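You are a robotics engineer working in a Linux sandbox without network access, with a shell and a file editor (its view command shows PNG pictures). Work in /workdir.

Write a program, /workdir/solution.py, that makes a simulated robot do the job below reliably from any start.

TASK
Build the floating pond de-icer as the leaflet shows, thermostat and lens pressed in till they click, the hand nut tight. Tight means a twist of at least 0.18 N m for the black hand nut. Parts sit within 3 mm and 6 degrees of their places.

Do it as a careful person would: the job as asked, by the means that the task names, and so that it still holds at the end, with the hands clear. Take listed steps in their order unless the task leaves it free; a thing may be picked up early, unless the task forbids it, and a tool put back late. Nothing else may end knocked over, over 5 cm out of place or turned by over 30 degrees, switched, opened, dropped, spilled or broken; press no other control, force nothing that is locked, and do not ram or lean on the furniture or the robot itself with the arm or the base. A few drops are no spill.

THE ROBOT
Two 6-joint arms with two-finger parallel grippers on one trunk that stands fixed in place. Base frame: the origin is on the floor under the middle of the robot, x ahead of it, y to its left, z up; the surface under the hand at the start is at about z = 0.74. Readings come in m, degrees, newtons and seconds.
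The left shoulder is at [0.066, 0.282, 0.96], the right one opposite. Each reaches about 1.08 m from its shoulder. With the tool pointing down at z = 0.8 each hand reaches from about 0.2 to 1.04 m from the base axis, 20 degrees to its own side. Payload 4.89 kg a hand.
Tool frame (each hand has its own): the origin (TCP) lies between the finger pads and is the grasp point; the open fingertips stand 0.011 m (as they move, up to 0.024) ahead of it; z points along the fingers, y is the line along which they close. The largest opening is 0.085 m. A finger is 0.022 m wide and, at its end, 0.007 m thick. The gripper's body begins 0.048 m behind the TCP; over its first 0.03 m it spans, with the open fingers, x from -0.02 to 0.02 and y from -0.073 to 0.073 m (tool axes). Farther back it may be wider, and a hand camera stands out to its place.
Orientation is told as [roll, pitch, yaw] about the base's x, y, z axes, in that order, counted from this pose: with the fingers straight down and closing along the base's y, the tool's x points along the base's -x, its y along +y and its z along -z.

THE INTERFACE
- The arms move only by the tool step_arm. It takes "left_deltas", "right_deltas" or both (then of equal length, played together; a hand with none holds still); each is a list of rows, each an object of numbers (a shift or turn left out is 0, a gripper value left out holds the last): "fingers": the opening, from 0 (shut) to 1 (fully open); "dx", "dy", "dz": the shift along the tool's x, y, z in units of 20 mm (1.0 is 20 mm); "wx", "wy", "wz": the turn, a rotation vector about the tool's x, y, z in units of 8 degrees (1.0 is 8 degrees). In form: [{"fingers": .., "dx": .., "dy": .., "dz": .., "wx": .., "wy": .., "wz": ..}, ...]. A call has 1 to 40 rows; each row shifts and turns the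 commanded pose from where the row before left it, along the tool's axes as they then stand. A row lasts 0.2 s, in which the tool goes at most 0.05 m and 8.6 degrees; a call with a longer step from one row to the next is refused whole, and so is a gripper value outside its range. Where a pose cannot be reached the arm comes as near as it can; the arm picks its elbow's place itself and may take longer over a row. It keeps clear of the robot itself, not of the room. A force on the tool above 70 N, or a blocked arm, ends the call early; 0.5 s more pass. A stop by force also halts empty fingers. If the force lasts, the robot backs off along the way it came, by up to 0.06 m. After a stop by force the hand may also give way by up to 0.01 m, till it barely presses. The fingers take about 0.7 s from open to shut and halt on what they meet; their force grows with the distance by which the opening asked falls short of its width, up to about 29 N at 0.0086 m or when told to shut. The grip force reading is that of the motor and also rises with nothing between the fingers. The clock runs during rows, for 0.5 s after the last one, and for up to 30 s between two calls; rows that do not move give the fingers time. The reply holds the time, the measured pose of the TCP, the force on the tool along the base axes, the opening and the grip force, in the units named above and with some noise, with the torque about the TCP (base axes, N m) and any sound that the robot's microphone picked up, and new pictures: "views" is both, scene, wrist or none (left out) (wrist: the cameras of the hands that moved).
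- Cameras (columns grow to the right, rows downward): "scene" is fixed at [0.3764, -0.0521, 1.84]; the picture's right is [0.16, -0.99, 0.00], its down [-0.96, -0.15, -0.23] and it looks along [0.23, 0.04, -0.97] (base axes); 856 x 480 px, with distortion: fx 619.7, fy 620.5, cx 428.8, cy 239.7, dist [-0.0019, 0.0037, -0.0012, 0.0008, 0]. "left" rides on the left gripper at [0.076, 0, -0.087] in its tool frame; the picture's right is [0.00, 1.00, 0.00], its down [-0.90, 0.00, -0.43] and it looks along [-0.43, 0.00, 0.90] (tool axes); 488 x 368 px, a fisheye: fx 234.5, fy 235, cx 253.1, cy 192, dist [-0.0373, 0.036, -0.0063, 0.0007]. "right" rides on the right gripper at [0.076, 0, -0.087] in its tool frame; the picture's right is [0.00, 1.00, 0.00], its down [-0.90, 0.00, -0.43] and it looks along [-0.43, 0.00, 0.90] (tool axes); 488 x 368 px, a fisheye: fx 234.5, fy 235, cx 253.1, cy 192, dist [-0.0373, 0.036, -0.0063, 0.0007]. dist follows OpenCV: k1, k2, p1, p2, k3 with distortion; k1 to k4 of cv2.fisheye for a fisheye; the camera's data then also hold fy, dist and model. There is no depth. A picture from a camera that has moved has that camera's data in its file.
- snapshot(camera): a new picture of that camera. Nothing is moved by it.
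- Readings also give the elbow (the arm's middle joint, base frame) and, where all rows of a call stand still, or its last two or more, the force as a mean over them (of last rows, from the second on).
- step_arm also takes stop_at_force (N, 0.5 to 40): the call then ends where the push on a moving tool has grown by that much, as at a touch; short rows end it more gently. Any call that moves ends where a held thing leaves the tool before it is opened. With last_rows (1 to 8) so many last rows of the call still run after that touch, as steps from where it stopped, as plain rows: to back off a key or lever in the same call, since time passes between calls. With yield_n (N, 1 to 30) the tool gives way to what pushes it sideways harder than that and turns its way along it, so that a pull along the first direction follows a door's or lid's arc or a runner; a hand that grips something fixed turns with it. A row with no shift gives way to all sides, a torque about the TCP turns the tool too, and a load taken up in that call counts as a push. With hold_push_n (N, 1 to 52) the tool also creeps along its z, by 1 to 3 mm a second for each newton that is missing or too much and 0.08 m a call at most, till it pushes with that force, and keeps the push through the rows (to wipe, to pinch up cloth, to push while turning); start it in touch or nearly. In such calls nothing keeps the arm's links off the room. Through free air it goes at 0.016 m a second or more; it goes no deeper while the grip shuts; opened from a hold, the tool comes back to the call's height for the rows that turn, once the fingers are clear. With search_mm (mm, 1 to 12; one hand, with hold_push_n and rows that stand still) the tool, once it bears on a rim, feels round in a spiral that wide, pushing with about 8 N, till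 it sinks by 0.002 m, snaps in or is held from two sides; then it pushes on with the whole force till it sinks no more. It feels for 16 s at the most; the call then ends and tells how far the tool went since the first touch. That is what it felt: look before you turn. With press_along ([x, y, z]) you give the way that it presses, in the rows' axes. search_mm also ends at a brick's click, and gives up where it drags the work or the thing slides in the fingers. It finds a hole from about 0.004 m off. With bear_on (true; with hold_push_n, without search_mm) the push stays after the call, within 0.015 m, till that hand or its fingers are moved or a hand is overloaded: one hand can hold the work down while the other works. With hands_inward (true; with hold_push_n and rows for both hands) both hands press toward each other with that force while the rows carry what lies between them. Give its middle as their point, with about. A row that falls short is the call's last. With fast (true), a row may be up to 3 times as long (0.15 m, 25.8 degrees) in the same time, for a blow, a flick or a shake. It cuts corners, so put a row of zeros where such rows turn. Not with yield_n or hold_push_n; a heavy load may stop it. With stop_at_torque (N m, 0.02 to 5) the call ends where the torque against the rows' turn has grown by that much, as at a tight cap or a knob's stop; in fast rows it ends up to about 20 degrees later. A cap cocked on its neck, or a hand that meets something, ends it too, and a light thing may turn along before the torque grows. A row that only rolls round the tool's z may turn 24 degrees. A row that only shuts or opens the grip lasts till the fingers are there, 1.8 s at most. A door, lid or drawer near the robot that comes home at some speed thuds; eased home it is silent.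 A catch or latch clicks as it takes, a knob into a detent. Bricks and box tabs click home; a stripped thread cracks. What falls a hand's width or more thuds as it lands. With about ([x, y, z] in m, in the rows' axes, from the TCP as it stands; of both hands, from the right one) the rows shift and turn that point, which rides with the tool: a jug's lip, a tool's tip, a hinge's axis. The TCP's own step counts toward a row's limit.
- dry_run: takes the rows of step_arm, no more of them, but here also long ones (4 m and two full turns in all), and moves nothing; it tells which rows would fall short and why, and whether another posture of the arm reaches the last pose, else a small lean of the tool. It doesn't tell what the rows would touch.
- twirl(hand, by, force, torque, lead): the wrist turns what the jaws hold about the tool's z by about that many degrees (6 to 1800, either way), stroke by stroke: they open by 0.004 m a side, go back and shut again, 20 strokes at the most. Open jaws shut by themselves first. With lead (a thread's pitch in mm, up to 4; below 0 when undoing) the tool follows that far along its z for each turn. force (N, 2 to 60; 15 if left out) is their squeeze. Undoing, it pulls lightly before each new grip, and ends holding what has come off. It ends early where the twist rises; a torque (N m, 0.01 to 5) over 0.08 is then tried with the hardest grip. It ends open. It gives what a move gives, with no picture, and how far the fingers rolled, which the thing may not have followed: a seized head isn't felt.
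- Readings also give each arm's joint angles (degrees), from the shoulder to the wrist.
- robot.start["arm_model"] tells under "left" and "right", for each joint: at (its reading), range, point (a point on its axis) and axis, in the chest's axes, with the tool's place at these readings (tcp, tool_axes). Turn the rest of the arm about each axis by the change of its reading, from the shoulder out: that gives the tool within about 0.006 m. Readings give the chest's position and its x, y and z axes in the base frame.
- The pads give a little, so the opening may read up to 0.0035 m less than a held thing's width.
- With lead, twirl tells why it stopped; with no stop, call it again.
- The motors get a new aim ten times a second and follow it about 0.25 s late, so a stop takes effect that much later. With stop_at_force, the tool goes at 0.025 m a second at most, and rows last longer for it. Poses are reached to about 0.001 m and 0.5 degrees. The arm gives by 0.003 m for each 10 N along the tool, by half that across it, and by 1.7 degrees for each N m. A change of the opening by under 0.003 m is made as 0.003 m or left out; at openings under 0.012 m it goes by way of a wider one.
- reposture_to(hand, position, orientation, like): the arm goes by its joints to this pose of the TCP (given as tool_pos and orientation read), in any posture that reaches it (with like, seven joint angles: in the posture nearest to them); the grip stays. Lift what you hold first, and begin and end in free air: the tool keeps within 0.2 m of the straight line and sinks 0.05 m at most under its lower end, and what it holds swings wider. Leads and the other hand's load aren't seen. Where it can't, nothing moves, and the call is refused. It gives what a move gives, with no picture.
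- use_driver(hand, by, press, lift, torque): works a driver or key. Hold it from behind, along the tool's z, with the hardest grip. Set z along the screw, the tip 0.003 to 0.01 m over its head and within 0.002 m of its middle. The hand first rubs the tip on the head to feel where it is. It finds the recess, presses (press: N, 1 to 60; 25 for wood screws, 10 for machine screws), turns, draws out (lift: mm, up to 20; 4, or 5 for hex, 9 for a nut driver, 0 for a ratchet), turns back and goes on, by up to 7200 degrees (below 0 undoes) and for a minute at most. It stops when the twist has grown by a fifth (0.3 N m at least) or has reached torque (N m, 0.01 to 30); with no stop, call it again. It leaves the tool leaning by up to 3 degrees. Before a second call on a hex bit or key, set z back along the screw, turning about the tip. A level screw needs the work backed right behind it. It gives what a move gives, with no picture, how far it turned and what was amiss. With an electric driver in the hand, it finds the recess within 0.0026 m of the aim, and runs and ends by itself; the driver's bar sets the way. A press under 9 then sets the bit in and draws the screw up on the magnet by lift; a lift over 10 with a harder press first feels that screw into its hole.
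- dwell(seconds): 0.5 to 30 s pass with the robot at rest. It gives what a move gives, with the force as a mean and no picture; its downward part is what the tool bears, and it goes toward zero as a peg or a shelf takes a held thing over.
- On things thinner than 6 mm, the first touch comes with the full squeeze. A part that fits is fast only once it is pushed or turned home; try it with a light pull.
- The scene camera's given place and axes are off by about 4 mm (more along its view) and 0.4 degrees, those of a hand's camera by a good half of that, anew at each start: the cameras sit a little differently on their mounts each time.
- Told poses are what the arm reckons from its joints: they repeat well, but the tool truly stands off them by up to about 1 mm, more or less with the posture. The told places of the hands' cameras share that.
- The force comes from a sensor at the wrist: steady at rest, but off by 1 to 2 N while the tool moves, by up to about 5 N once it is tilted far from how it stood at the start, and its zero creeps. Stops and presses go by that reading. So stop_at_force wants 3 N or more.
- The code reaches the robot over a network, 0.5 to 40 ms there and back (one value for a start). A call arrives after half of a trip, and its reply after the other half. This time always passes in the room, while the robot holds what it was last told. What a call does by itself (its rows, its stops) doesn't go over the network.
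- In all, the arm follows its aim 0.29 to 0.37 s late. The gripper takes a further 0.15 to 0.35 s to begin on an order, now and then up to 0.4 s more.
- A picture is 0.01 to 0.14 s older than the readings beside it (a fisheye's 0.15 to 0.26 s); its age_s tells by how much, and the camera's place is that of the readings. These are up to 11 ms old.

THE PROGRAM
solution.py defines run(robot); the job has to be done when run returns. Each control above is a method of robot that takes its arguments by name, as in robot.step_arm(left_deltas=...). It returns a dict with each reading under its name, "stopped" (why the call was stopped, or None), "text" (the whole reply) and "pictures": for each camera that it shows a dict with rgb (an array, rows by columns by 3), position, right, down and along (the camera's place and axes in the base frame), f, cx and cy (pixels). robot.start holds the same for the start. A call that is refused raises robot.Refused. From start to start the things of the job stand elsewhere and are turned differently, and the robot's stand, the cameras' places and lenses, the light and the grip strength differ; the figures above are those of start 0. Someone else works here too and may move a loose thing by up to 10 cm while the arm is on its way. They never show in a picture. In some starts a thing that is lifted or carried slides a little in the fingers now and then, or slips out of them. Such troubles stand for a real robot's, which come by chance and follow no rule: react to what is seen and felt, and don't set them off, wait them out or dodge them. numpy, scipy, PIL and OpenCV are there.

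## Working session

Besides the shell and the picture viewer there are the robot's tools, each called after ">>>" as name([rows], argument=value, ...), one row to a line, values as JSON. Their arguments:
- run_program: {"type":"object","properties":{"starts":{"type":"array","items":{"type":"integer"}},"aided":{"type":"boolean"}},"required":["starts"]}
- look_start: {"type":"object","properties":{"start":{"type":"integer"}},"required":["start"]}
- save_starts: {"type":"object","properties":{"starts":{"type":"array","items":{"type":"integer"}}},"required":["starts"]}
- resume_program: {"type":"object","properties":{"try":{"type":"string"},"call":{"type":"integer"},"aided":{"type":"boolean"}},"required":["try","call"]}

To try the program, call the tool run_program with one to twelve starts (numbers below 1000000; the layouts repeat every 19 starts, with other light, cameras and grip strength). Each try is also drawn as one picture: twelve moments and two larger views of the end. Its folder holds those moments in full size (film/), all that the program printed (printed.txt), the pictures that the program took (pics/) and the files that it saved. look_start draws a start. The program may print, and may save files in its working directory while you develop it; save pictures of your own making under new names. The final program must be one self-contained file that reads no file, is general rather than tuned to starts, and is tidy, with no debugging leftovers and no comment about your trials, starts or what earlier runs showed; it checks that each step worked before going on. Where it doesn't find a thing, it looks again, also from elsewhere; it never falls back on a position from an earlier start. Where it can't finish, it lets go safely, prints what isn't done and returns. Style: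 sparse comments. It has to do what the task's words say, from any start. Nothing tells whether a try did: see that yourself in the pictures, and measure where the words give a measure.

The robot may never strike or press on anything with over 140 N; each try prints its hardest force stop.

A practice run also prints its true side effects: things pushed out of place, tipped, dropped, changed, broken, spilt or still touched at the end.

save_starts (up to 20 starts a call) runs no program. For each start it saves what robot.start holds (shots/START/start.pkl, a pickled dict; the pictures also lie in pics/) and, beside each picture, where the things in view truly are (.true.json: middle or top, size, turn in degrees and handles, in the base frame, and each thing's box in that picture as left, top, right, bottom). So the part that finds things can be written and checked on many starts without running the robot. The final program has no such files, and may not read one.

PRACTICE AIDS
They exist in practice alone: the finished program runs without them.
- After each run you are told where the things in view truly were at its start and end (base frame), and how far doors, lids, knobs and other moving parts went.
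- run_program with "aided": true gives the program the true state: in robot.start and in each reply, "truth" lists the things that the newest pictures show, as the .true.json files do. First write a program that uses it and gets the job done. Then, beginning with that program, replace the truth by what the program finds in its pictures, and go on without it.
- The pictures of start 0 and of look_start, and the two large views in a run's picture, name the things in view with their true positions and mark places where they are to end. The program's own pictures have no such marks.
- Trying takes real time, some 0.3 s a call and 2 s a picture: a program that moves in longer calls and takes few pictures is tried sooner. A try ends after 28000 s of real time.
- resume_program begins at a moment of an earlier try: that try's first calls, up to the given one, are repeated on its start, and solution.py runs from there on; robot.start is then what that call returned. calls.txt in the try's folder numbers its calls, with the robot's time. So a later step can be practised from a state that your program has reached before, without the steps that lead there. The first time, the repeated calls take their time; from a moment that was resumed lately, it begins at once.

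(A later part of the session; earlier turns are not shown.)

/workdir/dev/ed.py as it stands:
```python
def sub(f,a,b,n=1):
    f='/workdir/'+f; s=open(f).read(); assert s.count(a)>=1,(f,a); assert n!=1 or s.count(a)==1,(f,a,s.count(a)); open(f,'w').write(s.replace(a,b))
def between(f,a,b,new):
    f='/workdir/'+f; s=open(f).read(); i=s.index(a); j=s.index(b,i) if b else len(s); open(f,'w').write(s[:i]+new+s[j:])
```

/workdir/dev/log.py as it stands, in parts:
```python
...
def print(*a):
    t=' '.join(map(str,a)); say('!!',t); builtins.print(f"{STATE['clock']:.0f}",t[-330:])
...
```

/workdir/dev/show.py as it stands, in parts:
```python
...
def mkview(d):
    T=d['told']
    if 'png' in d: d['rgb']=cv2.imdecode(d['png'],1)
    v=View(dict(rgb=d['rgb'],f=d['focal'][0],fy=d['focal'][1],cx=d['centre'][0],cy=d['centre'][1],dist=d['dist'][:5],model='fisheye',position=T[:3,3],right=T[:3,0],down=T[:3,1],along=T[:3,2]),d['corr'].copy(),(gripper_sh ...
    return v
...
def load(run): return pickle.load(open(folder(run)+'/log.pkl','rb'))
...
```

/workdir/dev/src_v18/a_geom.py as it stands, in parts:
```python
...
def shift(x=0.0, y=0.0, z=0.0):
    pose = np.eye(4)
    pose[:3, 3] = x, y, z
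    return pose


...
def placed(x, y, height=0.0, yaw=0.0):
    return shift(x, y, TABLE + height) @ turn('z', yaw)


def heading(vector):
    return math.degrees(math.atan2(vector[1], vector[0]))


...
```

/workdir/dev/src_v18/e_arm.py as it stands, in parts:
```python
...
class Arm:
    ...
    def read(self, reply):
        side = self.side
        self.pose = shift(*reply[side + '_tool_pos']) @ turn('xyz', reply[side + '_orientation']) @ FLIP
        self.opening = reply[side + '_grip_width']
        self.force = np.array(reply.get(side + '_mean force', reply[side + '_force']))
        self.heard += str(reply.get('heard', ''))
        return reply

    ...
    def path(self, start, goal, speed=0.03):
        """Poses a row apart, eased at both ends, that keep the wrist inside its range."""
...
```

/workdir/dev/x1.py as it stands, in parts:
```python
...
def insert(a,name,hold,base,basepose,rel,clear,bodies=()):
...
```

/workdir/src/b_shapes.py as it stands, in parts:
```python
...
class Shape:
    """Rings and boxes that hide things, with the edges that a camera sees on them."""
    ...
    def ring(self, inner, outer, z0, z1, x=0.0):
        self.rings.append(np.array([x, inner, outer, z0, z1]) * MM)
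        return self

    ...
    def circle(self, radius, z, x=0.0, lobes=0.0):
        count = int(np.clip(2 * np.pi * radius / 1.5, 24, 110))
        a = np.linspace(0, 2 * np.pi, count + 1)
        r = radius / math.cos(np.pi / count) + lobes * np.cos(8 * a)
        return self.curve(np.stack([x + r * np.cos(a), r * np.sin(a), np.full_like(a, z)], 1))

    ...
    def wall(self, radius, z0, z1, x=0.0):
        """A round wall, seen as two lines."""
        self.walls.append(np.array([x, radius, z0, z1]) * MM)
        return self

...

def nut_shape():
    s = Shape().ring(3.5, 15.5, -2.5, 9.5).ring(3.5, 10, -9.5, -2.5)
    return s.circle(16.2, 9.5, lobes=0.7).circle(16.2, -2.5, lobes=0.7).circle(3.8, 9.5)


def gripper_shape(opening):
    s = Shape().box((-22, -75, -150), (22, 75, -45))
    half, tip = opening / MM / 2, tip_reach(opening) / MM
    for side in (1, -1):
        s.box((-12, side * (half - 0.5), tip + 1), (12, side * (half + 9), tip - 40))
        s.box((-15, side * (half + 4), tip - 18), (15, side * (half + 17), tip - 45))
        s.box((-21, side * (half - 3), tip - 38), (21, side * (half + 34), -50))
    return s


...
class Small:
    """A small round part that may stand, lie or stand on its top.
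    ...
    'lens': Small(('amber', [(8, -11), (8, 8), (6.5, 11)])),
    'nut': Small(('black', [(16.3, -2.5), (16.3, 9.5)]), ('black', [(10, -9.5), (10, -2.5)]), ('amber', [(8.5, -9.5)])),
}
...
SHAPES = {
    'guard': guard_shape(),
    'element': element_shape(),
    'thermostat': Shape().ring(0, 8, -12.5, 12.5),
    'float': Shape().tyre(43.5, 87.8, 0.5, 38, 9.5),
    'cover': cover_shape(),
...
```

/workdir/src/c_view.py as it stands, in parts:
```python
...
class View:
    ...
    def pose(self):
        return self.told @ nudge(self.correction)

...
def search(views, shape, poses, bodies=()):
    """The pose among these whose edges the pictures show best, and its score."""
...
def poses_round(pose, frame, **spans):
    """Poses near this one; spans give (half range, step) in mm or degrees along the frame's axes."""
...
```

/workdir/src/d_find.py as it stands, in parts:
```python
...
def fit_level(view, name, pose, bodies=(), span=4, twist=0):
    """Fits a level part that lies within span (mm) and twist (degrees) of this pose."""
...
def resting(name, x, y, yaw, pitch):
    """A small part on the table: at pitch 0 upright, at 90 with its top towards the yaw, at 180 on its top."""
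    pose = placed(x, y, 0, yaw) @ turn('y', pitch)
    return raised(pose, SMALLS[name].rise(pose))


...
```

>>> run_program(starts=[57,59,63,64], aided=true)

```text
start 57: the program ran to its end; ended at 409 s after 179 calls; force stops 0; side effects: none; picture: runs/019_start57/film.png
truly, at the start (base frame, m): slotted heater guard middle [0.576, -0.025, 0.79], turned 28.0 degrees; heating element middle [0.593, -0.237, 0.774], turned 156.0 degrees; ring float middle [0.636, 0.197, 0.759], turned -177.0 degrees; teal cover middle [0.878, -0.359, 0.748], turned -72.0 degrees; red thermostat middle [0.711, -0.357, 0.748], turned 24.0 degrees; black hand nut middle [0.624, -0.45, 0.749], turned 122.0 degrees; amber lens middle [0.792, 0.228, 0.748], turned 64.0 degrees
truly, at the end (base frame, m): slotted heater guard middle [0.56, -0.021, 0.79], turned -91.0 degrees; heating element middle [0.593, -0.237, 0.774], turned 156.0 degrees; ring float middle [0.636, 0.197, 0.759], turned -177.0 degrees; teal cover middle [0.878, -0.359, 0.748], turned -72.0 degrees; red thermostat middle [0.711, -0.357, 0.748], turned 24.0 degrees; black hand nut middle [0.46, -0.29, 0.749], turned -156.0 degrees; amber lens middle [0.792, 0.228, 0.748], turned 64.0 degrees
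139 Trying again: the nut does not lie as expected.
322 FORCED (457.9,-294.3,16.3) yaw -90.0 tilt 90.0
394 FETCHED
END 409 s, cpu 13 calls 179 views 50

start 59: the program ran to its end; ended at 330 s after 143 calls; force stops 0; side effects: none; picture: runs/019_start59/film.png
truly, at the start (base frame, m): slotted heater guard middle [0.697, -0.023, 0.79], turned -122.0 degrees; heating element middle [0.824, -0.446, 0.774], turned -57.0 degrees; ring float middle [0.692, 0.221, 0.759], turned -67.0 degrees; teal cover middle [0.744, -0.23, 0.748], turned 98.0 degrees; red thermostat middle [0.91, -0.201, 0.748], turned 114.0 degrees; black hand nut middle [0.894, -0.038, 0.749], turned 124.0 degrees; amber lens middle [0.855, 0.037, 0.748], turned 7.0 degrees
truly, at the end (base frame, m): slotted heater guard middle [0.562, 0.0, 0.79], turned -89.0 degrees; heating element middle [0.824, -0.446, 0.774], turned -57.0 degrees; ring float middle [0.692, 0.221, 0.759], turned -67.0 degrees; teal cover middle [0.744, -0.23, 0.748], turned 98.0 degrees; red thermostat middle [0.91, -0.201, 0.748], turned 114.0 degrees; black hand nut middle [0.501, -0.251, 0.749], turned -157.0 degrees; amber lens middle [0.855, 0.037, 0.748], turned 7.0 degrees
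278 FORCED (500.6,-254.6,16.3) yaw -90.0 tilt 90.0
314 FETCHED
END 330 s, cpu 10 calls 143 views 40

start 63: the program ran to its end; ended at 368 s after 158 calls; force stops 0; side effects: none; picture: runs/019_start63/film.png
truly, at the start (base frame, m): slotted heater guard middle [0.828, 0.095, 0.79], turned -92.0 degrees; heating element middle [0.667, -0.071, 0.774], turned -115.0 degrees; ring float middle [0.766, 0.297, 0.759], turned -81.0 degrees; teal cover middle [0.838, -0.097, 0.748], turned -110.0 degrees; red thermostat middle [0.617, 0.077, 0.748], turned -88.0 degrees; black hand nut middle [0.761, -0.213, 0.749], turned 15.0 degrees; amber lens middle [0.708, 0.138, 0.748], turned -14.0 degrees
truly, at the end (base frame, m): slotted heater guard middle [0.501, -0.02, 0.79], turned -91.0 degrees; heating element middle [0.667, -0.071, 0.774], turned -115.0 degrees; ring float middle [0.766, 0.297, 0.759], turned -81.0 degrees; teal cover middle [0.838, -0.097, 0.748], turned -110.0 degrees; red thermostat middle [0.617, 0.077, 0.748], turned -88.0 degrees; black hand nut middle [0.499, -0.25, 0.749], turned 159.0 degrees; amber lens middle [0.708, 0.138, 0.748], turned -14.0 degrees
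276 FORCED (760.9,-215.9,16.3) yaw -90.0 tilt 90.0
350 FETCHED
END 368 s, cpu 11 calls 158 views 44

start 64: the program ran to its end; ended at 559 s after 248 calls; force stops 0; side effects: none; picture: runs/019_start64/film.png
truly, at the start (base frame, m): slotted heater guard middle [0.75, 0.069, 0.79], turned -85.0 degrees; heating element middle [0.557, -0.027, 0.774], turned 12.0 degrees; ring float middle [0.597, 0.314, 0.759], turned -119.0 degrees; teal cover middle [0.773, -0.104, 0.748], turned -166.0 degrees; red thermostat middle [0.707, -0.206, 0.748], turned -11.0 degrees; black hand nut middle [0.599, -0.178, 0.749], turned 118.0 degrees; amber lens middle [0.758, 0.287, 0.748], turned -152.0 degrees; leaflet middle [0.969, 0.022, 0.873], turned -86.0 degrees
truly, at the end (base frame, m): slotted heater guard middle [0.46, 0.14, 0.79], turned -91.0 degrees; heating element middle [0.557, -0.027, 0.774], turned 12.0 degrees; ring float middle [0.597, 0.314, 0.759], turned -119.0 degrees; teal cover middle [0.773, -0.104, 0.748], turned -166.0 degrees; red thermostat middle [0.707, -0.206, 0.748], turned -11.0 degrees; black hand nut middle [0.601, -0.147, 0.752], turned 162.0 degrees; amber lens middle [0.758, 0.287, 0.748], turned -152.0 degrees
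280 FORCED (600.6,-177.9,16.3) yaw -90.0 tilt 90.0
312 Trying again: the nut has moved.
328 Trying again: the nut has moved.
347 Trying again: the nut has moved.
362 Trying again: the nut has moved.
378 Trying again: the nut has moved.
393 Trying again: the nut has moved.
412 Trying again: the nut has moved.
428 Trying again: the nut has moved.
443 Trying again: the nut has moved.
458 Trying again: the nut has moved.
473 Trying again: the nut has moved.
488 Trying again: the nut has moved.
503 Trying again: the nut has moved.
518 Trying again: the nut has moved.
533 Trying again: the nut has moved.
552 Trying again: the nut has moved.
552 Not done: guard, element, thermostat, float, cover, nut, lens (a step keeps failing).
END 559 s, cpu 21 calls 248 views 88
```

```bash
cd /workdir && for s in 57 64; do echo == $s; grep -n "nut\|!!" runs/019_start$s/trace.txt | grep -v "^.*{'" | cut -c1-190 | head -64; done
```

```text
== 57
22:   90.3 glance #42 nut
23:   99.1   v16 fit nut (623.4,-449.9,9.5) yaw 8.4 tilt 0.0 m 0.80 moved 0.6  | true (624,-450,9) yaw -148 tilt 0
24:   99.1 pick #45 right nut 
25:  106.9   v17 fit nut (622.6,-450.5,9.5) yaw 11.2 tilt 0.0 m 0.50 moved 1.0  | true (624,-450,9) yaw -148 tilt 0
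26:  111.0   v18 fit nut (620.5,-451.6,9.5) yaw 8.9 tilt 0.0 m 0.51 moved 2.3  | true (624,-450,9) yaw -148 tilt 0
30:  128.7 glance #57 nut
31:  135.9   v19 fit nut (619.8,-454.0,9.5) yaw -23.8 tilt 0.0 m 0.25 moved 5.5  | true (623,-450,16) yaw -135 tilt 90
32:  135.9   v19 plug nut (623.5,-449.3,16.3) yaw -133.5 tilt 90.0 q 0.79 lead 37.6  | true (623,-450,16) yaw -135 tilt 90
33:  139.1   v20 plug nut (622.9,-450.8,16.3) yaw -140.8 tilt 90.0 q 0.70 lead 32.6  | true (623,-450,16) yaw -135 tilt 90
34:  139.1 !! Trying again: the nut does not lie as expected.
36:  142.5 glance #62 nut
37:  144.3   v21 fit nut (619.9,-454.0,9.5) yaw -22.3 tilt 0.0 m 0.32 moved 5.4  | true (623,-450,16) yaw -135 tilt 90
38:  144.3   v21 plug nut (623.8,-449.3,16.3) yaw -133.5 tilt 90.0 q 0.81 lead 40.2  | true (623,-450,16) yaw -135 tilt 90
39:  147.5   v22 plug nut (623.4,-450.3,16.3) yaw -135.5 tilt 90.0 q 0.72 lead 44.6  | true (623,-450,16) yaw -135 tilt 90
40:  147.5 relocate #66 right nut
41:  147.5 pick #66 right nut 
42:  156.0   v23 study nut (621.2,-453.5,16.3) yaw -143.5 tilt 90.0 doubt -173.9  | true (623,-450,16) yaw -135 tilt 90
43:  160.3   v24 study nut (618.9,-453.9,16.3) yaw -139.5 tilt 90.0 doubt -99.9  | true (623,-450,16) yaw -135 tilt 90
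47:  176.6 glance #78 nut
48:  183.7   v25 fit nut (622.4,-450.1,9.5) yaw -1.4 tilt 0.0 m 0.75 moved 1.1  | true (623,-450,9) yaw -159 tilt 0
49:  183.7 pick #80 right nut 
50:  191.5   v26 fit nut (621.8,-451.6,9.5) yaw -2.6 tilt 0.0 m 0.53 moved 1.7  | true (623,-450,9) yaw -159 tilt 0
51:  195.6   v27 fit nut (618.5,-453.4,9.5) yaw -1.2 tilt 0.0 m 0.53 moved 3.7  | true (623,-450,9) yaw -159 tilt 0
55:  212.6 glance #92 nut
56:  219.9   v28 fit nut (616.9,-453.4,9.5) yaw -24.0 tilt 0.0 m 0.23 moved 4.1  | true (620,-449,16) yaw -135 tilt 90
57:  219.9   v28 plug nut (620.6,-448.4,16.3) yaw -133.5 tilt 90.0 q 0.80 lead 32.2  | true (620,-449,16) yaw -135 tilt 90
58:  223.1   v29 plug nut (620.2,-450.1,16.3) yaw -141.0 tilt 90.0 q 0.73 lead 29.1  | true (620,-449,16) yaw -135 tilt 90
59:  223.1 relocate #96 right nut
60:  223.1 pick #96 right nut 
61:  228.7   v30 study nut (620.0,-448.8,16.3) yaw -129.5 tilt 90.0 doubt -153.7  | true (620,-449,16) yaw -135 tilt 90
62:  233.0   v31 study nut (620.7,-448.7,16.3) yaw -128.5 tilt 90.0 doubt -273.7  | true (620,-449,16) yaw -135 tilt 90
66:  249.5 glance #108 nut
67:  256.6   v32 fit nut (464.4,-296.4,9.5) yaw -24.6 tilt 0.0 m 0.37 moved 6.5  | true (461,-291,16) yaw -51 tilt 90
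68:  256.6   v32 plug nut (460.4,-291.1,16.3) yaw -50.0 tilt 90.0 q 0.71 lead 22.1  | true (461,-291,16) yaw -51 tilt 90
69:  261.4   v33 plug nut (461.1,-290.9,16.3) yaw -51.5 tilt 90.0 q 0.78 lead 23.1  | true (461,-291,16) yaw -51 tilt 90
70:  261.4 relocate #112 right nut
71:  261.4 pick #112 right nut 
72:  267.3   v34 study nut (464.6,-293.3,16.3) yaw -68.5 tilt 90.0 doubt -185.5  | true (461,-291,16) yaw -51 tilt 90
73:  272.6   v35 study nut (463.7,-296.5,16.3) yaw -68.5 tilt 90.0 doubt -106.8  | true (461,-291,16) yaw -51 tilt 90
77:  289.7 glance #124 nut
78:  293.7   v36 fit nut (457.9,-294.3,9.5) yaw -7.8 tilt 0.0 m 0.76 moved 0.4  | true (458,-294,9) yaw -75 tilt 0
79:  293.7 pick #126 right nut 
80:  300.3   v37 fit nut (457.1,-295.9,9.5) yaw -6.3 tilt 0.0 m 0.47 moved 1.8  | true (458,-294,9) yaw -75 tilt 0
81:  304.4   v38 fit nut (458.1,-298.1,9.5) yaw -6.8 tilt 0.0 m 0.60 moved 2.4  | true (458,-294,9) yaw -75 tilt 0
85:  321.5 !! FORCED (457.9,-294.3,16.3) yaw -90.0 tilt 90.0
86:  321.5 glance #138 nut
89:  345.8   v43 fit nut (456.6,-299.7,9.5) yaw -21.5 tilt 0.0 m 0.26 moved 5.8  | true (457,-294,16) yaw -89 tilt 90
90:  345.8   v43 plug nut (455.9,-294.2,16.3) yaw -86.5 tilt 90.0 q 0.78 lead 7.5  | true (457,-294,16) yaw -89 tilt 90
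91:  350.6   v44 plug nut (457.2,-293.8,16.3) yaw -88.5 tilt 90.0 q 0.78 lead 30.8  | true (457,-294,16) yaw -89 tilt 90
92:  350.6 relocate #151 right nut
93:  350.6 pick #151 right nut 
94:  357.1   v45 study nut (457.0,-296.9,16.3) yaw -82.5 tilt 90.0 doubt -186.2  | true (457,-294,16) yaw -89 tilt 90
95:  361.4   v46 study nut (459.4,-299.9,16.3) yaw -85.5 tilt 90.0 doubt -106.9  | true (457,-294,16) yaw -89 tilt 90
99:  377.5 glance #163 nut
100:  383.3   v47 fit nut (457.7,-294.6,9.5) yaw 2.0 tilt 0.0 m 0.78 moved 1.0  | true (457,-294,9) yaw -66 tilt 0
101:  383.3 pick #165 right nut 
102:  386.1   v48 fit nut (457.5,-294.5,9.5) yaw 1.3 tilt 0.0 m 0.63 moved 0.2  | true (457,-294,9) yaw -66 tilt 0
103:  390.2   v49 fit nut (457.5,-294.2,9.5) yaw 1.7 tilt 0.0 m 0.60 moved 0.3  | true (457,-294,9) yaw -66 tilt 0
105:  394.4 !! FETCHED
== 64
22:   92.4 glance #43 nut
23:   97.5   v16 fit nut (598.5,-178.4,9.5) yaw 6.3 tilt 0.0 m 0.74 moved 2.0  | true (599,-178,9) yaw -152 tilt 0
24:   97.5 pick #45 right nut 
25:  105.3   v17 fit nut (597.9,-179.1,9.5) yaw 1.8 tilt 0.0 m 0.50 moved 1.0  | true (599,-178,9) yaw -152 tilt 0
26:  109.5   v18 fit nut (595.7,-180.0,9.5) yaw 5.8 tilt 0.0 m 0.63 moved 2.3  | true (599,-178,9) yaw -152 tilt 0
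30:  127.7 glance #57 nut
31:  133.9   v19 fit nut (599.5,-184.4,9.5) yaw -26.2 tilt 0.0 m 0.35 moved 6.4  | true (599,-178,16) yaw -91 tilt 90
32:  133.9   v19 plug nut (598.9,-177.7,16.3) yaw -90.8 tilt 90.0 q 0.79 lead 29.7  | true (599,-178,16) yaw -91 tilt 90
33:  137.2   v20 plug nut (599.8,-178.1,16.3) yaw -93.0 tilt 90.0 q 0.81 lead 34.9  | true (599,-178,16) yaw -91 tilt 90
34:  137.2 relocate #61 right nut
35:  137.2 pick #61 right nut 
36:  144.7   v21 study nut (599.6,-180.3,16.3) yaw -100.0 tilt 90.0 doubt -165.2  | true (599,-178,16) yaw -91 tilt 90
37:  149.1   v22 study nut (598.0,-182.3,16.3) yaw -93.0 tilt 90.0 doubt -91.5  | true (599,-178,16) yaw -91 tilt 90
41:  166.5 glance #73 nut
42:  173.8   v23 fit nut (600.2,-178.1,9.5) yaw 0.1 tilt 0.0 m 0.68 moved 0.3  | true (600,-178,9) yaw -160 tilt 0
43:  173.8 pick #75 right nut 
44:  181.7   v24 fit nut (599.2,-178.5,9.5) yaw -2.8 tilt 0.0 m 0.47 moved 1.1  | true (600,-178,9) yaw -160 tilt 0
45:  185.8   v25 fit nut (597.8,-179.5,9.5) yaw -3.6 tilt 0.0 m 0.49 moved 1.7  | true (600,-178,9) yaw -160 tilt 0
49:  203.6 glance #87 nut
50:  209.9   v26 fit nut (601.1,-184.1,9.5) yaw -21.4 tilt 0.0 m 0.30 moved 6.3  | true (601,-178,16) yaw -90 tilt 90
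51:  209.9   v26 plug nut (600.5,-177.7,16.3) yaw -90.0 tilt 90.0 q 0.79 lead 28.1  | true (601,-178,16) yaw -90 tilt 90
52:  213.2   v27 plug nut (601.1,-177.8,16.3) yaw -91.8 tilt 90.0 q 0.81 lead 34.3  | true (601,-178,16) yaw -90 tilt 90
53:  213.2 relocate #91 right nut
54:  213.2 pick #91 right nut 
55:  220.7   v28 study nut (600.8,-180.0,16.3) yaw -98.8 tilt 90.0 doubt -161.6  | true (601,-178,16) yaw -90 tilt 90
56:  225.1   v29 study nut (599.4,-182.0,16.3) yaw -92.8 tilt 90.0 doubt -91.3  | true (601,-178,16) yaw -90 tilt 90
60:  242.9 glance #103 nut
61:  250.1   v30 fit nut (600.6,-177.9,9.5) yaw -2.1 tilt 0.0 m 0.74 moved 0.5  | true (601,-178,9) yaw -160 tilt 0
62:  250.1 pick #105 right nut 
63:  258.0   v31 fit nut (600.1,-178.0,9.5) yaw -5.6 tilt 0.0 m 0.52 moved 0.5  | true (601,-178,9) yaw -160 tilt 0
64:  262.2   v32 fit nut (597.7,-180.6,9.5) yaw 0.1 tilt 0.0 m 0.60 moved 3.6  | true (601,-178,9) yaw -160 tilt 0
68:  280.3 !! FORCED (600.6,-177.9,16.3) yaw -90.0 tilt 90.0
69:  280.3 glance #117 nut
72:  304.2   v37 fit nut (601.0,-145.2,9.5) yaw 0.6 tilt 0.0 m 0.58 moved 2.3  | true (601,-147,12) yaw -108 tilt 36
73:  304.2   v37 plug nut (601.4,-145.2,9.5) yaw 0.0 tilt 0.0 q 1.34 lead 492.5  | true (601,-147,12) yaw -108 tilt 36
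74:  307.5   v38 plug nut (601.4,-145.5,9.5) yaw 0.0 tilt 0.0 q 1.35 lead 613.7  | true (601,-147,12) yaw -108 tilt 36
75:  307.5   v38 fit nut (601.5,-145.6,9.5) yaw -1.8 tilt 0.0 m 0.35 moved 0.1  | true (601,-147,12) yaw -108 tilt 36
76:  307.5 pick #130 right nut 
77:  312.4   v39 fit nut (601.4,-145.8,9.5) yaw 4.9 tilt 0.0 m 0.34 moved 0.1  | true (601,-147,12) yaw -108 tilt 36
78:  312.4 !! Trying again: the nut has moved.
80:  315.4 glance #133 nut
81:  319.4   v40 fit nut (600.9,-145.1,9.5) yaw 3.8 tilt 0.0 m 0.52 moved 0.8  | true (601,-147,12) yaw -108 tilt 36
82:  319.4   v40 plug nut (601.4,-145.1,9.5) yaw 0.0 tilt 0.0 q 1.34 lead 496.0  | true (601,-147,12) yaw -108 tilt 36
83:  322.6   v41 plug nut (601.5,-145.4,9.5) yaw 0.0 tilt 0.0 q 1.36 lead 621.7  | true (601,-147,12) yaw -108 tilt 36
84:  322.6   v41 fit nut (601.1,-145.6,9.5) yaw 0.0 tilt 0.0 m 0.41 moved 0.5  | true (601,-147,12) yaw -108 tilt 36
85:  322.6 pick #137 right nut 
86:  327.6   v42 fit nut (602.3,-145.2,9.5) yaw 7.9 tilt 0.0 m 0.31 moved 1.2  | true (601,-147,12) yaw -108 tilt 36
87:  327.6 !! Trying again: the nut has moved.
89:  330.6 glance #140 nut
90:  334.4   v43 fit nut (600.8,-145.3,9.5) yaw 1.4 tilt 0.0 m 0.55 moved 0.5  | true (601,-147,12) yaw -108 tilt 36
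91:  334.4   v43 plug nut (601.1,-145.4,9.5) yaw 0.0 tilt 0.0 q 1.34 lead 495.1  | true (601,-147,12) yaw -108 tilt 36
92:  337.6   v44 plug nut (601.7,-145.4,9.5) yaw 0.0 tilt 0.0 q 1.36 lead 621.2  | true (601,-147,12) yaw -108 tilt 36
93:  337.6   v44 fit nut (601.1,-145.5,9.5) yaw -0.6 tilt 0.0 m 0.36 moved 0.6  | true (601,-147,12) yaw -108 tilt 36
94:  337.6 pick #144 right nut 
95:  342.6   v45 fit nut (601.0,-145.5,9.5) yaw 6.1 tilt 0.0 m 0.35 moved 0.1  | true (601,-147,12) yaw -108 tilt 36
96:  346.8   v46 fit nut (603.2,-147.6,9.5) yaw 13.4 tilt 0.0 m 0.29 moved 3.0  | true (601,-147,12) yaw -108 tilt 36
97:  346.8 !! Trying again: the nut has moved.
99:  350.3 glance #150 nut
100:  354.1   v47 fit nut (601.1,-145.4,9.5) yaw 4.0 tilt 0.0 m 0.53 moved 0.2  | true (601,-147,12) yaw -108 tilt 36
101:  354.1   v47 plug nut (601.3,-145.4,9.5) yaw 0.0 tilt 0.0 q 1.32 lead 489.8  | true (601,-147,12) yaw -108 tilt 36
102:  357.4   v48 plug nut (601.6,-145.3,9.5) yaw 0.0 tilt 0.0 q 1.37 lead 626.6  | true (601,-147,12) yaw -108 tilt 36
103:  357.4   v48 fit nut (601.2,-145.5,9.5) yaw -0.7 tilt 0.0 m 0.35 moved 0.5  | true (601,-147,12) yaw -108 tilt 36
104:  357.4 pick #154 right nut 
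105:  362.3   v49 fit nut (601.3,-145.7,9.5) yaw 5.5 tilt 0.0 m 0.34 moved 0.2  | true (601,-147,12) yaw -108 tilt 36
```

```bash
cd /workdir && python3 dev/ov.py 400 19:64/17,18,20,21,22,23,37,38 19:57/20,23,24,25,30,31,33,35; sed -n 34,41p runs/019_start64/trace.txt
```

```text
  137.2 relocate #61 right nut
  137.2 pick #61 right nut 
  144.7   v21 study nut (599.6,-180.3,16.3) yaw -100.0 tilt 90.0 doubt -165.2  | true (599,-178,16) yaw -91 tilt 90
  149.1   v22 study nut (598.0,-182.3,16.3) yaw -93.0 tilt 90.0 doubt -91.5  | true (599,-178,16) yaw -91 tilt 90
  153.8   picked (597.0,-200.8,44.2) yaw -93.1 tilt 54.9 w 0.0317
  153.8 put #69 right (599.8,-178.1,9.5) yaw -138.0 tilt 0.0
  162.8    >> #71 right {'stop_at_force': 3.5} r18 ok [] z 32.6 F [-2.1, 1.7, 1.0] Tz 0.16 w 0.0317
  166.5 glance #73 nut
```

View /workdir/pics/a.png

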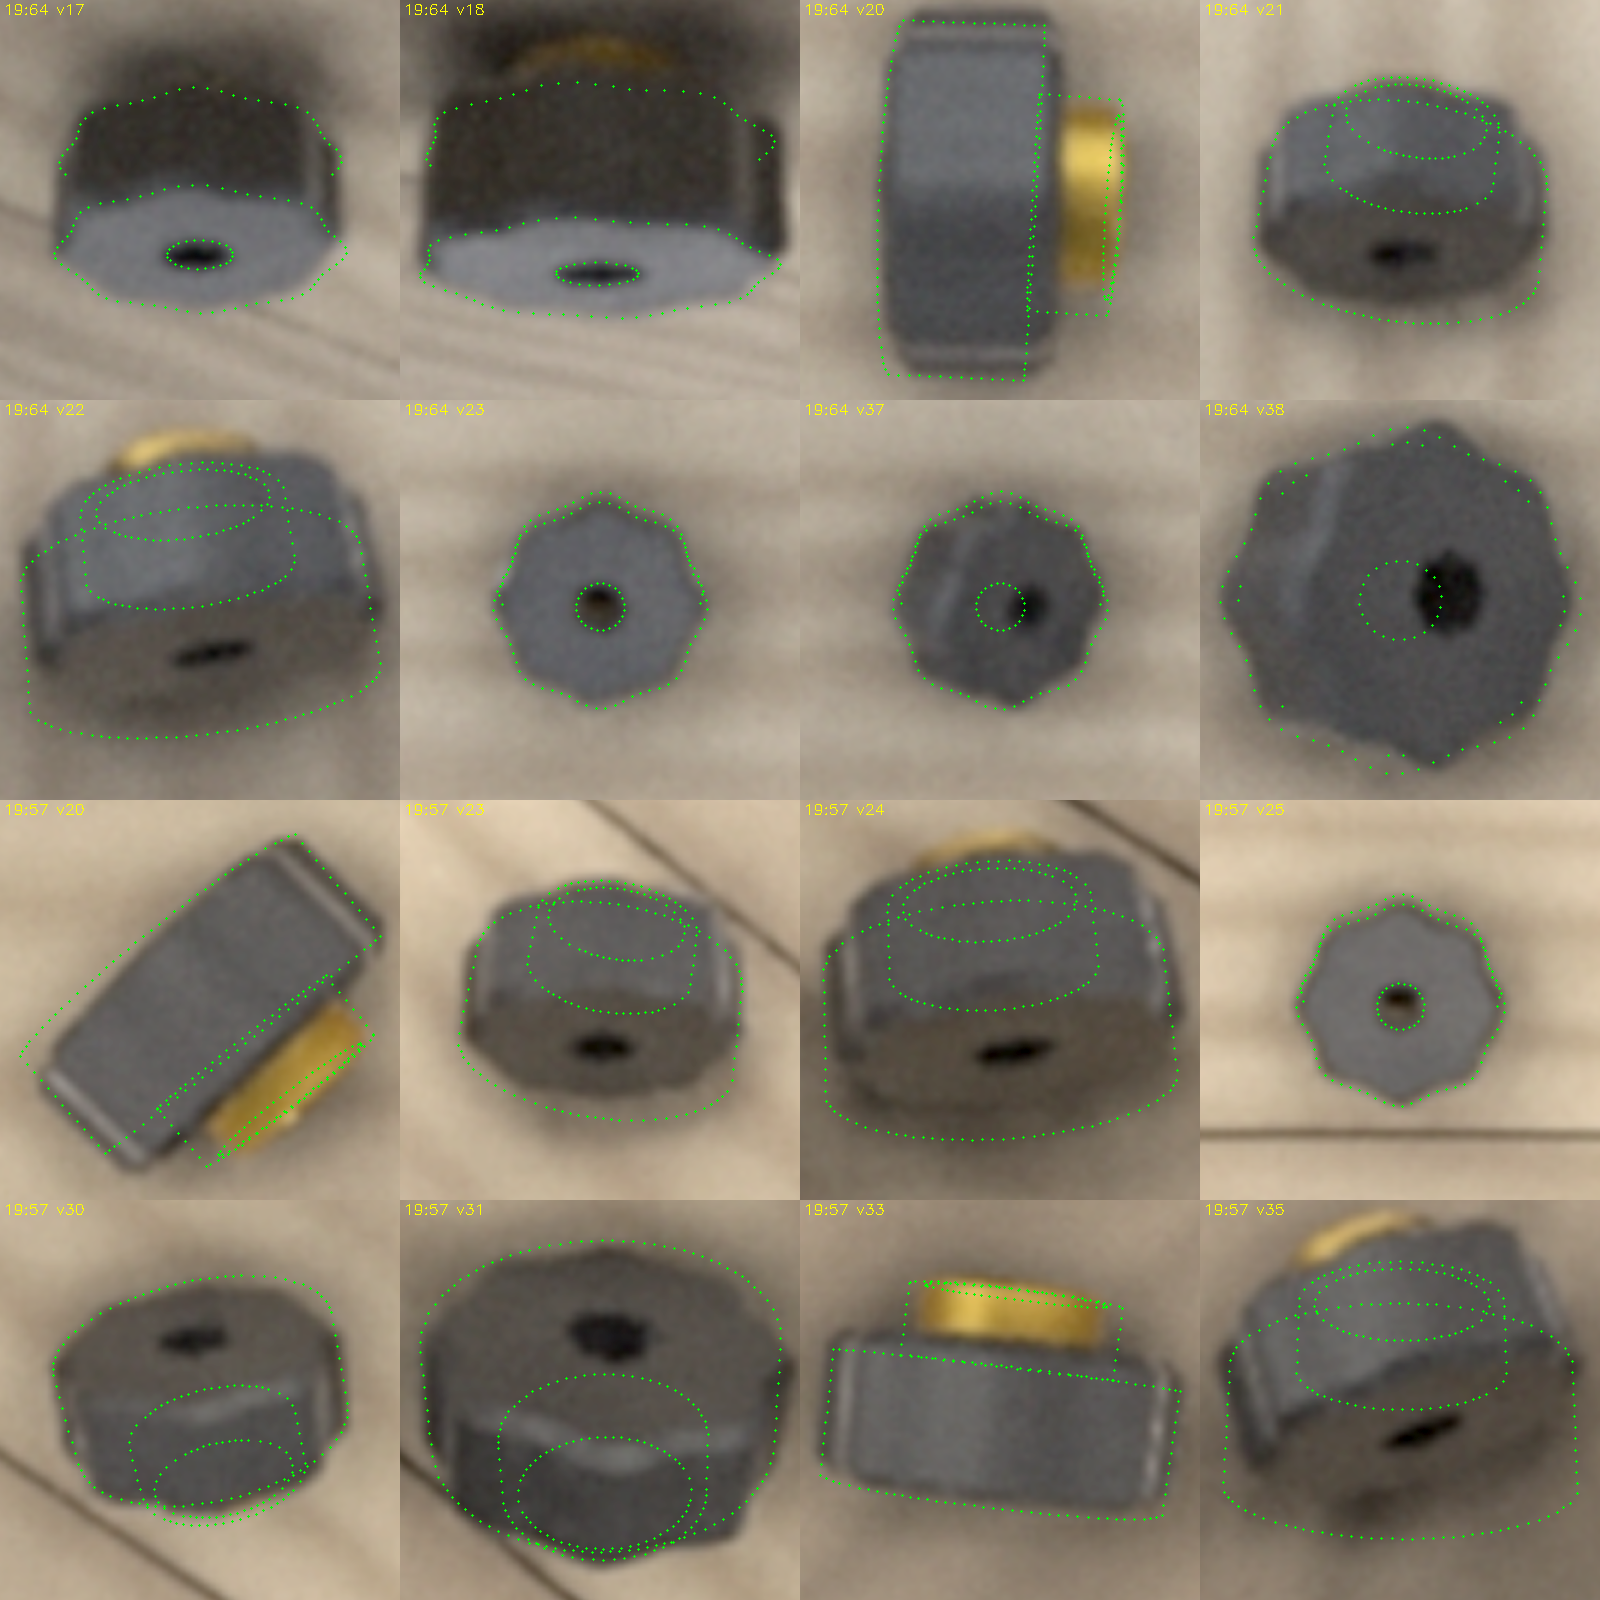

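```bash
cd /workdir && grep -A6 "pick.* nut" runs/018_start*/trace.txt | grep picked | cut -c1-130; grep -h "hold nut" runs/018_start*/trace.txt | cut -c1-100 | head -20
```

```text
runs/018_start53/trace.txt-  460.7   picked (837.5,-327.1,50.2) yaw 13.7 tilt 0.2 w 0.0315
runs/018_start59/trace.txt-  420.1   picked (889.6,-40.2,52.1) yaw 12.2 tilt 12.1 w 0.0312
runs/018_start59/trace.txt-  449.9   picked (501.9,-251.0,50.2) yaw 0.0 tilt 0.2 w 0.0312
runs/018_start60/trace.txt-  540.3   picked (777.9,-99.2,50.1) yaw 22.4 tilt 0.1 w 0.0313
runs/018_start60/trace.txt-  586.9   picked (499.5,-250.7,49.9) yaw -0.4 tilt 0.0 w 0.0313
runs/018_start60/trace.txt-  614.6   picked (522.9,-169.0,49.8) yaw 45.0 tilt 0.0 w 0.0313
runs/018_start61/trace.txt-  528.0   picked (743.7,-88.1,50.4) yaw 12.5 tilt 0.1 w 0.0312
runs/018_start62/trace.txt-  427.3   picked (512.6,-317.5,51.0) yaw -2.3 tilt 0.1 w 0.0314
runs/018_start63/trace.txt-  431.4   picked (851.6,-182.0,50.4) yaw -5.8 tilt 0.1 w 0.0311
runs/018_start64/trace.txt-  423.2   picked (599.9,-177.6,49.7) yaw 6.2 tilt 0.2 w 0.0311
runs/018_start66/trace.txt-  386.5   picked (941.7,-354.0,50.3) yaw 3.1 tilt 0.0 w 0.0316
runs/018_start67/trace.txt-  423.2   picked (661.5,-366.6,49.8) yaw 6.9 tilt 0.1 w 0.0317
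runs/018_start68/trace.txt-  487.0   picked (703.9,-424.9,49.7) yaw -1.5 tilt 0.1 w 0.0311
runs/018_start69/trace.txt-  395.5   picked (616.5,-452.9,49.4) yaw -35.9 tilt 0.2 w 0.0313
runs/018_start70/trace.txt-  458.6   picked (852.9,-378.0,49.6) yaw -21.9 tilt 0.2 w 0.0313
  452.6   v63 hold nut [-0.8, -0.6, 0.0, -0.0, 0.0, -0.7] (525.9,-171.5,35.0) yaw 1.5 tilt 0.3  | tr
  457.2   v64 hold nut [-0.4, -0.2, -0.0, -0.0, -0.0, 0.1] (562.1,-0.5,116.6) yaw 1.4 tilt 0.3  | tr
  458.7   v65 hold nut [0.0, 0.1, 0.0, -0.0, -0.0, 0.1] (562.1,-0.4,116.7) yaw 1.2 tilt 0.3  | true 
  462.1   v66 hold nut [0.2, 0.1, 0.0, 0.0, -0.0, -0.5] (562.3,0.2,105.5) yaw 1.8 tilt 0.3  | true (
  543.2   v83 hold nut [-0.2, 1.0, 0.0, -0.0, 0.0, -0.5] (722.8,-63.2,35.5) yaw -44.9 tilt 0.2  | tr
  547.9   v84 hold nut [failed] (561.9,1.5,117.7) yaw -45.4 tilt 0.2  | true (561,0,129) yaw 112 til
  589.7   v89 hold nut [-0.8, 1.0, 0.0, 0.0, 0.0, 0.8] (524.6,-168.3,35.1) yaw -1.3 tilt 0.0  | true
  618.1   v94 hold nut [-0.2, 1.0, 0.0, -0.0, 0.0, -0.2] (527.1,-168.8,35.1) yaw -45.4 tilt 0.0  | t
  622.8   v95 hold nut [-0.9, -0.3, 0.0, -0.0, 0.0, -1.2] (562.5,0.7,117.6) yaw -44.2 tilt 0.0  | tr
  624.3   v96 hold nut [0.2, 0.5, 0.0, -0.0, 0.0, -1.4] (561.6,0.3,117.6) yaw -43.3 tilt 0.0  | true
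  627.7   v97 hold nut [0.3, -0.2, -0.0, -0.0, 0.0, 1.6] (561.5,0.3,106.2) yaw -44.9 tilt 0.0  | tru
  531.2   v78 hold nut [-0.9, -0.6, 0.0, -0.0, 0.0, -1.0] (631.0,34.3,35.4) yaw -3.3 tilt 0.1  | tru
  535.7   v79 hold nut [-0.1, -0.2, -0.0, 0.0, 0.0, 0.5] (496.7,140.2,117.6) yaw -3.8 tilt 0.1  | tr
  537.1   v80 hold nut [0.3, 0.2, 0.0, -0.0, 0.0, -1.3] (496.4,140.1,116.7) yaw -3.0 tilt 0.1  | tru
  540.3   v81 hold nut [-0.0, 0.4, -0.0, -0.0, 0.0, -0.8] (497.4,140.4,106.4) yaw -2.2 tilt 0.1  | t
  544.8   v82 hold nut [0.1, -0.4, -0.0, -0.0, 0.0, 1.5] (497.1,140.5,103.6) yaw -3.7 tilt 0.1  | tr
  430.3   v69 hold nut [-0.4, 1.1, 0.0, -0.0, 0.0, 0.7] (537.2,-170.0,35.4) yaw -1.9 tilt 0.1  | tru
  434.9   v70 hold nut [0.3, 0.5, 0.0, 0.0, -0.0, -0.7] (560.3,2.7,116.9) yaw -1.2 tilt 0.1  | true 
  436.2   v71 hold nut [0.0, -0.4, 0.0, 0.0, -0.0, 1.4] (561.3,2.1,116.9) yaw -2.7 tilt 0.1  | true 
  439.4   v72 hold nut [-0.3, -0.0, 0.0, -0.0, -0.0, 1.1] (560.2,2.4,105.9) yaw -3.8 tilt 0.1  | tru
```

```bash
cd /workdir && cat > /tmp/e1.py <<'E'
exec(open('dev/ed.py').read())
between('src/b_shapes.py',"def nut_shape():","def gripper_shape","""def nut_shape():
    s = Shape().ring(3.5, 15.5, -4.5, 9.5).ring(3.5, 8.3, -9.5, -4.5)
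    s.circle(16.2, 9.5, lobes=0.7).circle(16.2, -4.5, lobes=0.7).circle(3.8, 9.5).wall(16.2, -4.5, 9.5)
    return s.circle(8.3, -9.5).circle(8.3, -4.5).circle(3.8, -9.5).wall(8.3, -9.5, -4.5)


""")
sub('src/b_shapes.py',"""Small(('black', [(16.3, -2.5), (16.3, 9.5)]), ('black', [(10, -9.5), (10, -2.5)]), ('amber', [(8.5, -9.5)])),""","""Small(('dark', [(16.3, -4.5), (16.3, 9.5)]), ('amber', [(8.3, -9.5), (8.3, -4.5)])),""")
E
python3 /tmp/e1.py; cat > /tmp/t7.py <<'E'
import sys,time; sys.path.insert(0,'/workdir/dev')
from show import *
def states(view,pose,bodies=()):
    out={}
    for pitch in (0,35,90,180):
        best=[]
        for yaw in range(0,360 if pitch%180 else 45,15):
            start=resting('nut',*pose[:2,3],yaw,pitch)
            best.append(search([view],SHAPES['nut'],poses_round(start,shift(*start[:3,3]),x=(8,1),y=(8,1),rz=(5,5)),bodies))
        p,s=max(best,key=lambda e:e[1]); q,m=fit_level(view,'nut',p,bodies,2,5)
        out[pitch]=(s,m,q)
    return out
cases=[('19:64',[16,19,20,23,37,38,40,41]),('19:57',[16,19,20,25,32,33,43,44]),('19:59',None),('19:63',None)]
for run,idx in cases:
    L=load(run)
    idx=idx or [i for i,l in enumerate(L) if l[2] and l[2][0][0]=='nut' and l[1]['opening']>.08]
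    for i in idx:
        v=mkview(L[i][1]); t=L[i][1]['truth']['nut']; t0=time.time()
        o=states(v,placed(*np.add(t['centre'][:2],(.002,-.003))))
        b=max(o,key=lambda k:o[k][0]); q=o[b][2]
        print(run,i,'true',t['tilt'],t['yaw'],'|',' '.join(f'{k}: {s:.2f}/{m:.2f}' for k,(s,m,_) in o.items()),'->',b,f'yaw {heading(q[:3,2]):.0f} err',np.round((q[:2,3]-t['centre'][:2])*1000,1),f'{time.time()-t0:.1f}s')
L=load('18:53')
for i in (70,71):
    o=states(mkview(L[i][1]),placed(.767,-.267)); print(' '.join(f'{k}: {s:.2f}/{m:.2f}' for k,(s,m,_) in o.items()))
E
python3 /tmp/t7.py
```

```text
19:64 16 true 0 118.0 | 0: 0.70/0.71 35: 0.59/0.47 90: 0.28/0.41 180: 0.50/0.50 -> 0 yaw 157 err [-0.4 -0.4] 1.3s
19:64 19 true 90 179.0 | 0: 0.35/0.34 35: 0.39/0.39 90: 0.52/0.72 180: 0.32/0.26 -> 90 yaw -91 err [ 0.2 -0.1] 1.3s
19:64 20 true 90 179.0 | 0: 0.22/0.22 35: 0.26/0.26 90: 0.56/0.62 180: 0.21/0.19 -> 90 yaw -91 err [0.7 0. ] 1.2s
19:64 23 true 0 110.0 | 0: 0.67/0.60 35: 0.59/0.51 90: 0.29/0.36 180: 0.49/0.51 -> 0 yaw 171 err [ 0.2 -0.1] 1.3s
19:64 37 true 36 162.0 | 0: 0.59/0.59 35: 0.66/0.51 90: 0.33/0.52 180: 0.49/0.46 -> 35 yaw 90 err [-0.3 -0.9] 1.3s
19:64 38 true 36 162.0 | 0: 0.33/0.31 35: 0.54/0.27 90: 0.22/0.28 180: 0.26/0.29 -> 35 yaw 92 err [0.1 0.6] 1.2s
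19:64 40 true 36 162.0 | 0: 0.59/0.52 35: 0.68/0.50 90: 0.35/0.50 180: 0.50/0.42 -> 35 yaw 90 err [ 0.1 -1.1] 1.3s
19:64 41 true 36 162.0 | 0: 0.33/0.26 35: 0.55/0.29 90: 0.24/0.29 180: 0.25/0.27 -> 35 yaw 94 err [0.4 0.7] 1.2s
19:57 16 true 0 122.0 | 0: 0.74/0.82 35: 0.65/0.52 90: 0.30/0.38 180: 0.54/0.59 -> 0 yaw 105 err [-0.7  0.1] 1.2s
19:57 19 true 90 135.0 | 0: 0.35/0.27 35: 0.41/0.28 90: 0.52/0.65 180: 0.32/0.23 -> 90 yaw -136 err [-0.  -0.9] 1.2s
19:57 20 true 90 135.0 | 0: 0.23/0.18 35: 0.31/0.27 90: 0.59/0.69 180: 0.22/0.20 -> 90 yaw -136 err [-0.2  0.2] 1.1s
19:57 25 true 0 111.0 | 0: 0.75/0.68 35: 0.64/0.53 90: 0.31/0.38 180: 0.54/0.53 -> 0 yaw -173 err [-0.6 -0.1] 1.3s
19:57 32 true 90 -141.0 | 0: 0.35/0.29 35: 0.35/0.36 90: 0.53/0.51 180: 0.30/0.23 -> 90 yaw -51 err [-0.4  0. ] 1.2s
19:57 33 true 90 -141.0 | 0: 0.26/0.20 35: 0.27/0.28 90: 0.54/0.73 180: 0.22/0.19 -> 90 yaw -51 err [-0.8 -0.1] 1.1s
19:57 43 true 90 -179.0 | 0: 0.31/0.29 35: 0.35/0.38 90: 0.46/0.80 180: 0.29/0.24 -> 90 yaw -89 err [-0.4  0.3] 1.2s
19:57 44 true 90 -179.0 | 0: 0.25/0.18 35: 0.27/0.18 90: 0.52/0.65 180: 0.24/0.23 -> 90 yaw -88 err [-0.7  0.5] 1.2s
19:59 16 true 0 124.0 | 0: 0.70/0.72 35: 0.61/0.61 90: 0.33/0.34 180: 0.49/0.54 -> 0 yaw -166 err [-0.4 -0.9] 1.3s
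19:59 19 true 90 46.0 | 0: 0.38/0.35 35: 0.37/0.37 90: 0.55/0.65 180: 0.34/0.34 -> 90 yaw -45 err [-1.  -0.6] 1.2s
19:59 20 true 90 46.0 | 0: 0.24/0.37 35: 0.29/0.31 90: 0.57/0.63 180: 0.24/0.25 -> 90 yaw -44 err [-1.  -0.9] 1.1s
19:59 23 true 0 107.0 | 0: 0.74/0.79 35: 0.57/0.60 90: 0.30/0.47 180: 0.52/0.55 -> 0 yaw -179 err [-0.8  0. ] 1.2s
19:59 26 true 90 -179.0 | 0: 0.35/0.39 35: 0.38/0.41 90: 0.51/0.74 180: 0.33/0.26 -> 90 yaw -89 err [-1.6 -0.4] 1.3s
19:59 27 true 90 -179.0 | 0: 0.24/0.32 35: 0.27/0.27 90: 0.51/0.61 180: 0.21/0.13 -> 90 yaw -90 err [-0.5 -0.5] 1.2s
19:59 30 true 0 152.0 | 0: 0.70/0.79 35: 0.58/0.61 90: 0.32/0.51 180: 0.49/0.57 -> 0 yaw -158 err [-1.3 -0.6] 1.4s
19:59 37 true 0 -157.0 | 0: 0.67/0.83 35: 0.53/0.51 90: 0.31/0.38 180: 0.48/0.58 -> 0 yaw -167 err [-0.3 -0.6] 1.2s
19:63 16 true 0 15.0 | 0: 0.73/0.80 35: 0.60/0.54 90: 0.30/0.28 180: 0.54/0.50 -> 0 yaw -112 err [ 0.7 -0. ] 1.2s
19:63 19 true 90 1.0 | 0: 0.37/0.44 35: 0.39/0.38 90: 0.54/0.78 180: 0.33/0.17 -> 90 yaw -90 err [ 0.9 -1.2] 1.2s
19:63 20 true 90 1.0 | 0: 0.26/0.27 35: 0.29/0.32 90: 0.54/0.65 180: 0.25/0.22 -> 90 yaw -90 err [ 1.4 -0.8] 1.0s
19:63 23 true 0 69.0 | 0: 0.70/0.77 35: 0.61/0.54 90: 0.33/0.27 180: 0.51/0.59 -> 0 yaw 167 err [ 1.2 -0.1] 1.1s
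19:63 26 true 90 180.0 | 0: 0.40/0.41 35: 0.41/0.42 90: 0.53/0.76 180: 0.35/0.30 -> 90 yaw -90 err [ 0.7 -0.5] 1.2s
19:63 27 true 90 180.0 | 0: 0.25/0.22 35: 0.30/0.32 90: 0.57/0.57 180: 0.23/0.18 -> 90 yaw -90 err [ 0.4 -0.4] 1.0s
19:63 30 true 0 111.0 | 0: 0.71/0.79 35: 0.56/0.60 90: 0.36/0.38 180: 0.51/0.60 -> 0 yaw -166 err [ 0.9 -0.9] 1.2s
19:63 37 true 90 -180.0 | 0: 0.39/0.41 35: 0.40/0.38 90: 0.55/0.82 180: 0.35/0.30 -> 90 yaw -90 err [-0.  -0.2] 1.2s
19:63 38 true 90 -180.0 | 0: 0.25/0.32 35: 0.28/0.25 90: 0.57/0.60 180: 0.23/0.20 -> 90 yaw -91 err [ 1.3 -0. ] 1.0s
19:63 41 true 0 159.0 | 0: 0.72/0.81 35: 0.57/0.55 90: 0.33/0.34 180: 0.51/0.59 -> 0 yaw 173 err [ 1.  -1.2] 1.2s
0: 0.66/0.61 35: 0.70/0.59 90: 0.48/0.41 180: 0.81/0.70
0: 0.77/0.53 35: 0.61/0.43 90: 0.41/0.39 180: 0.81/0.62
```

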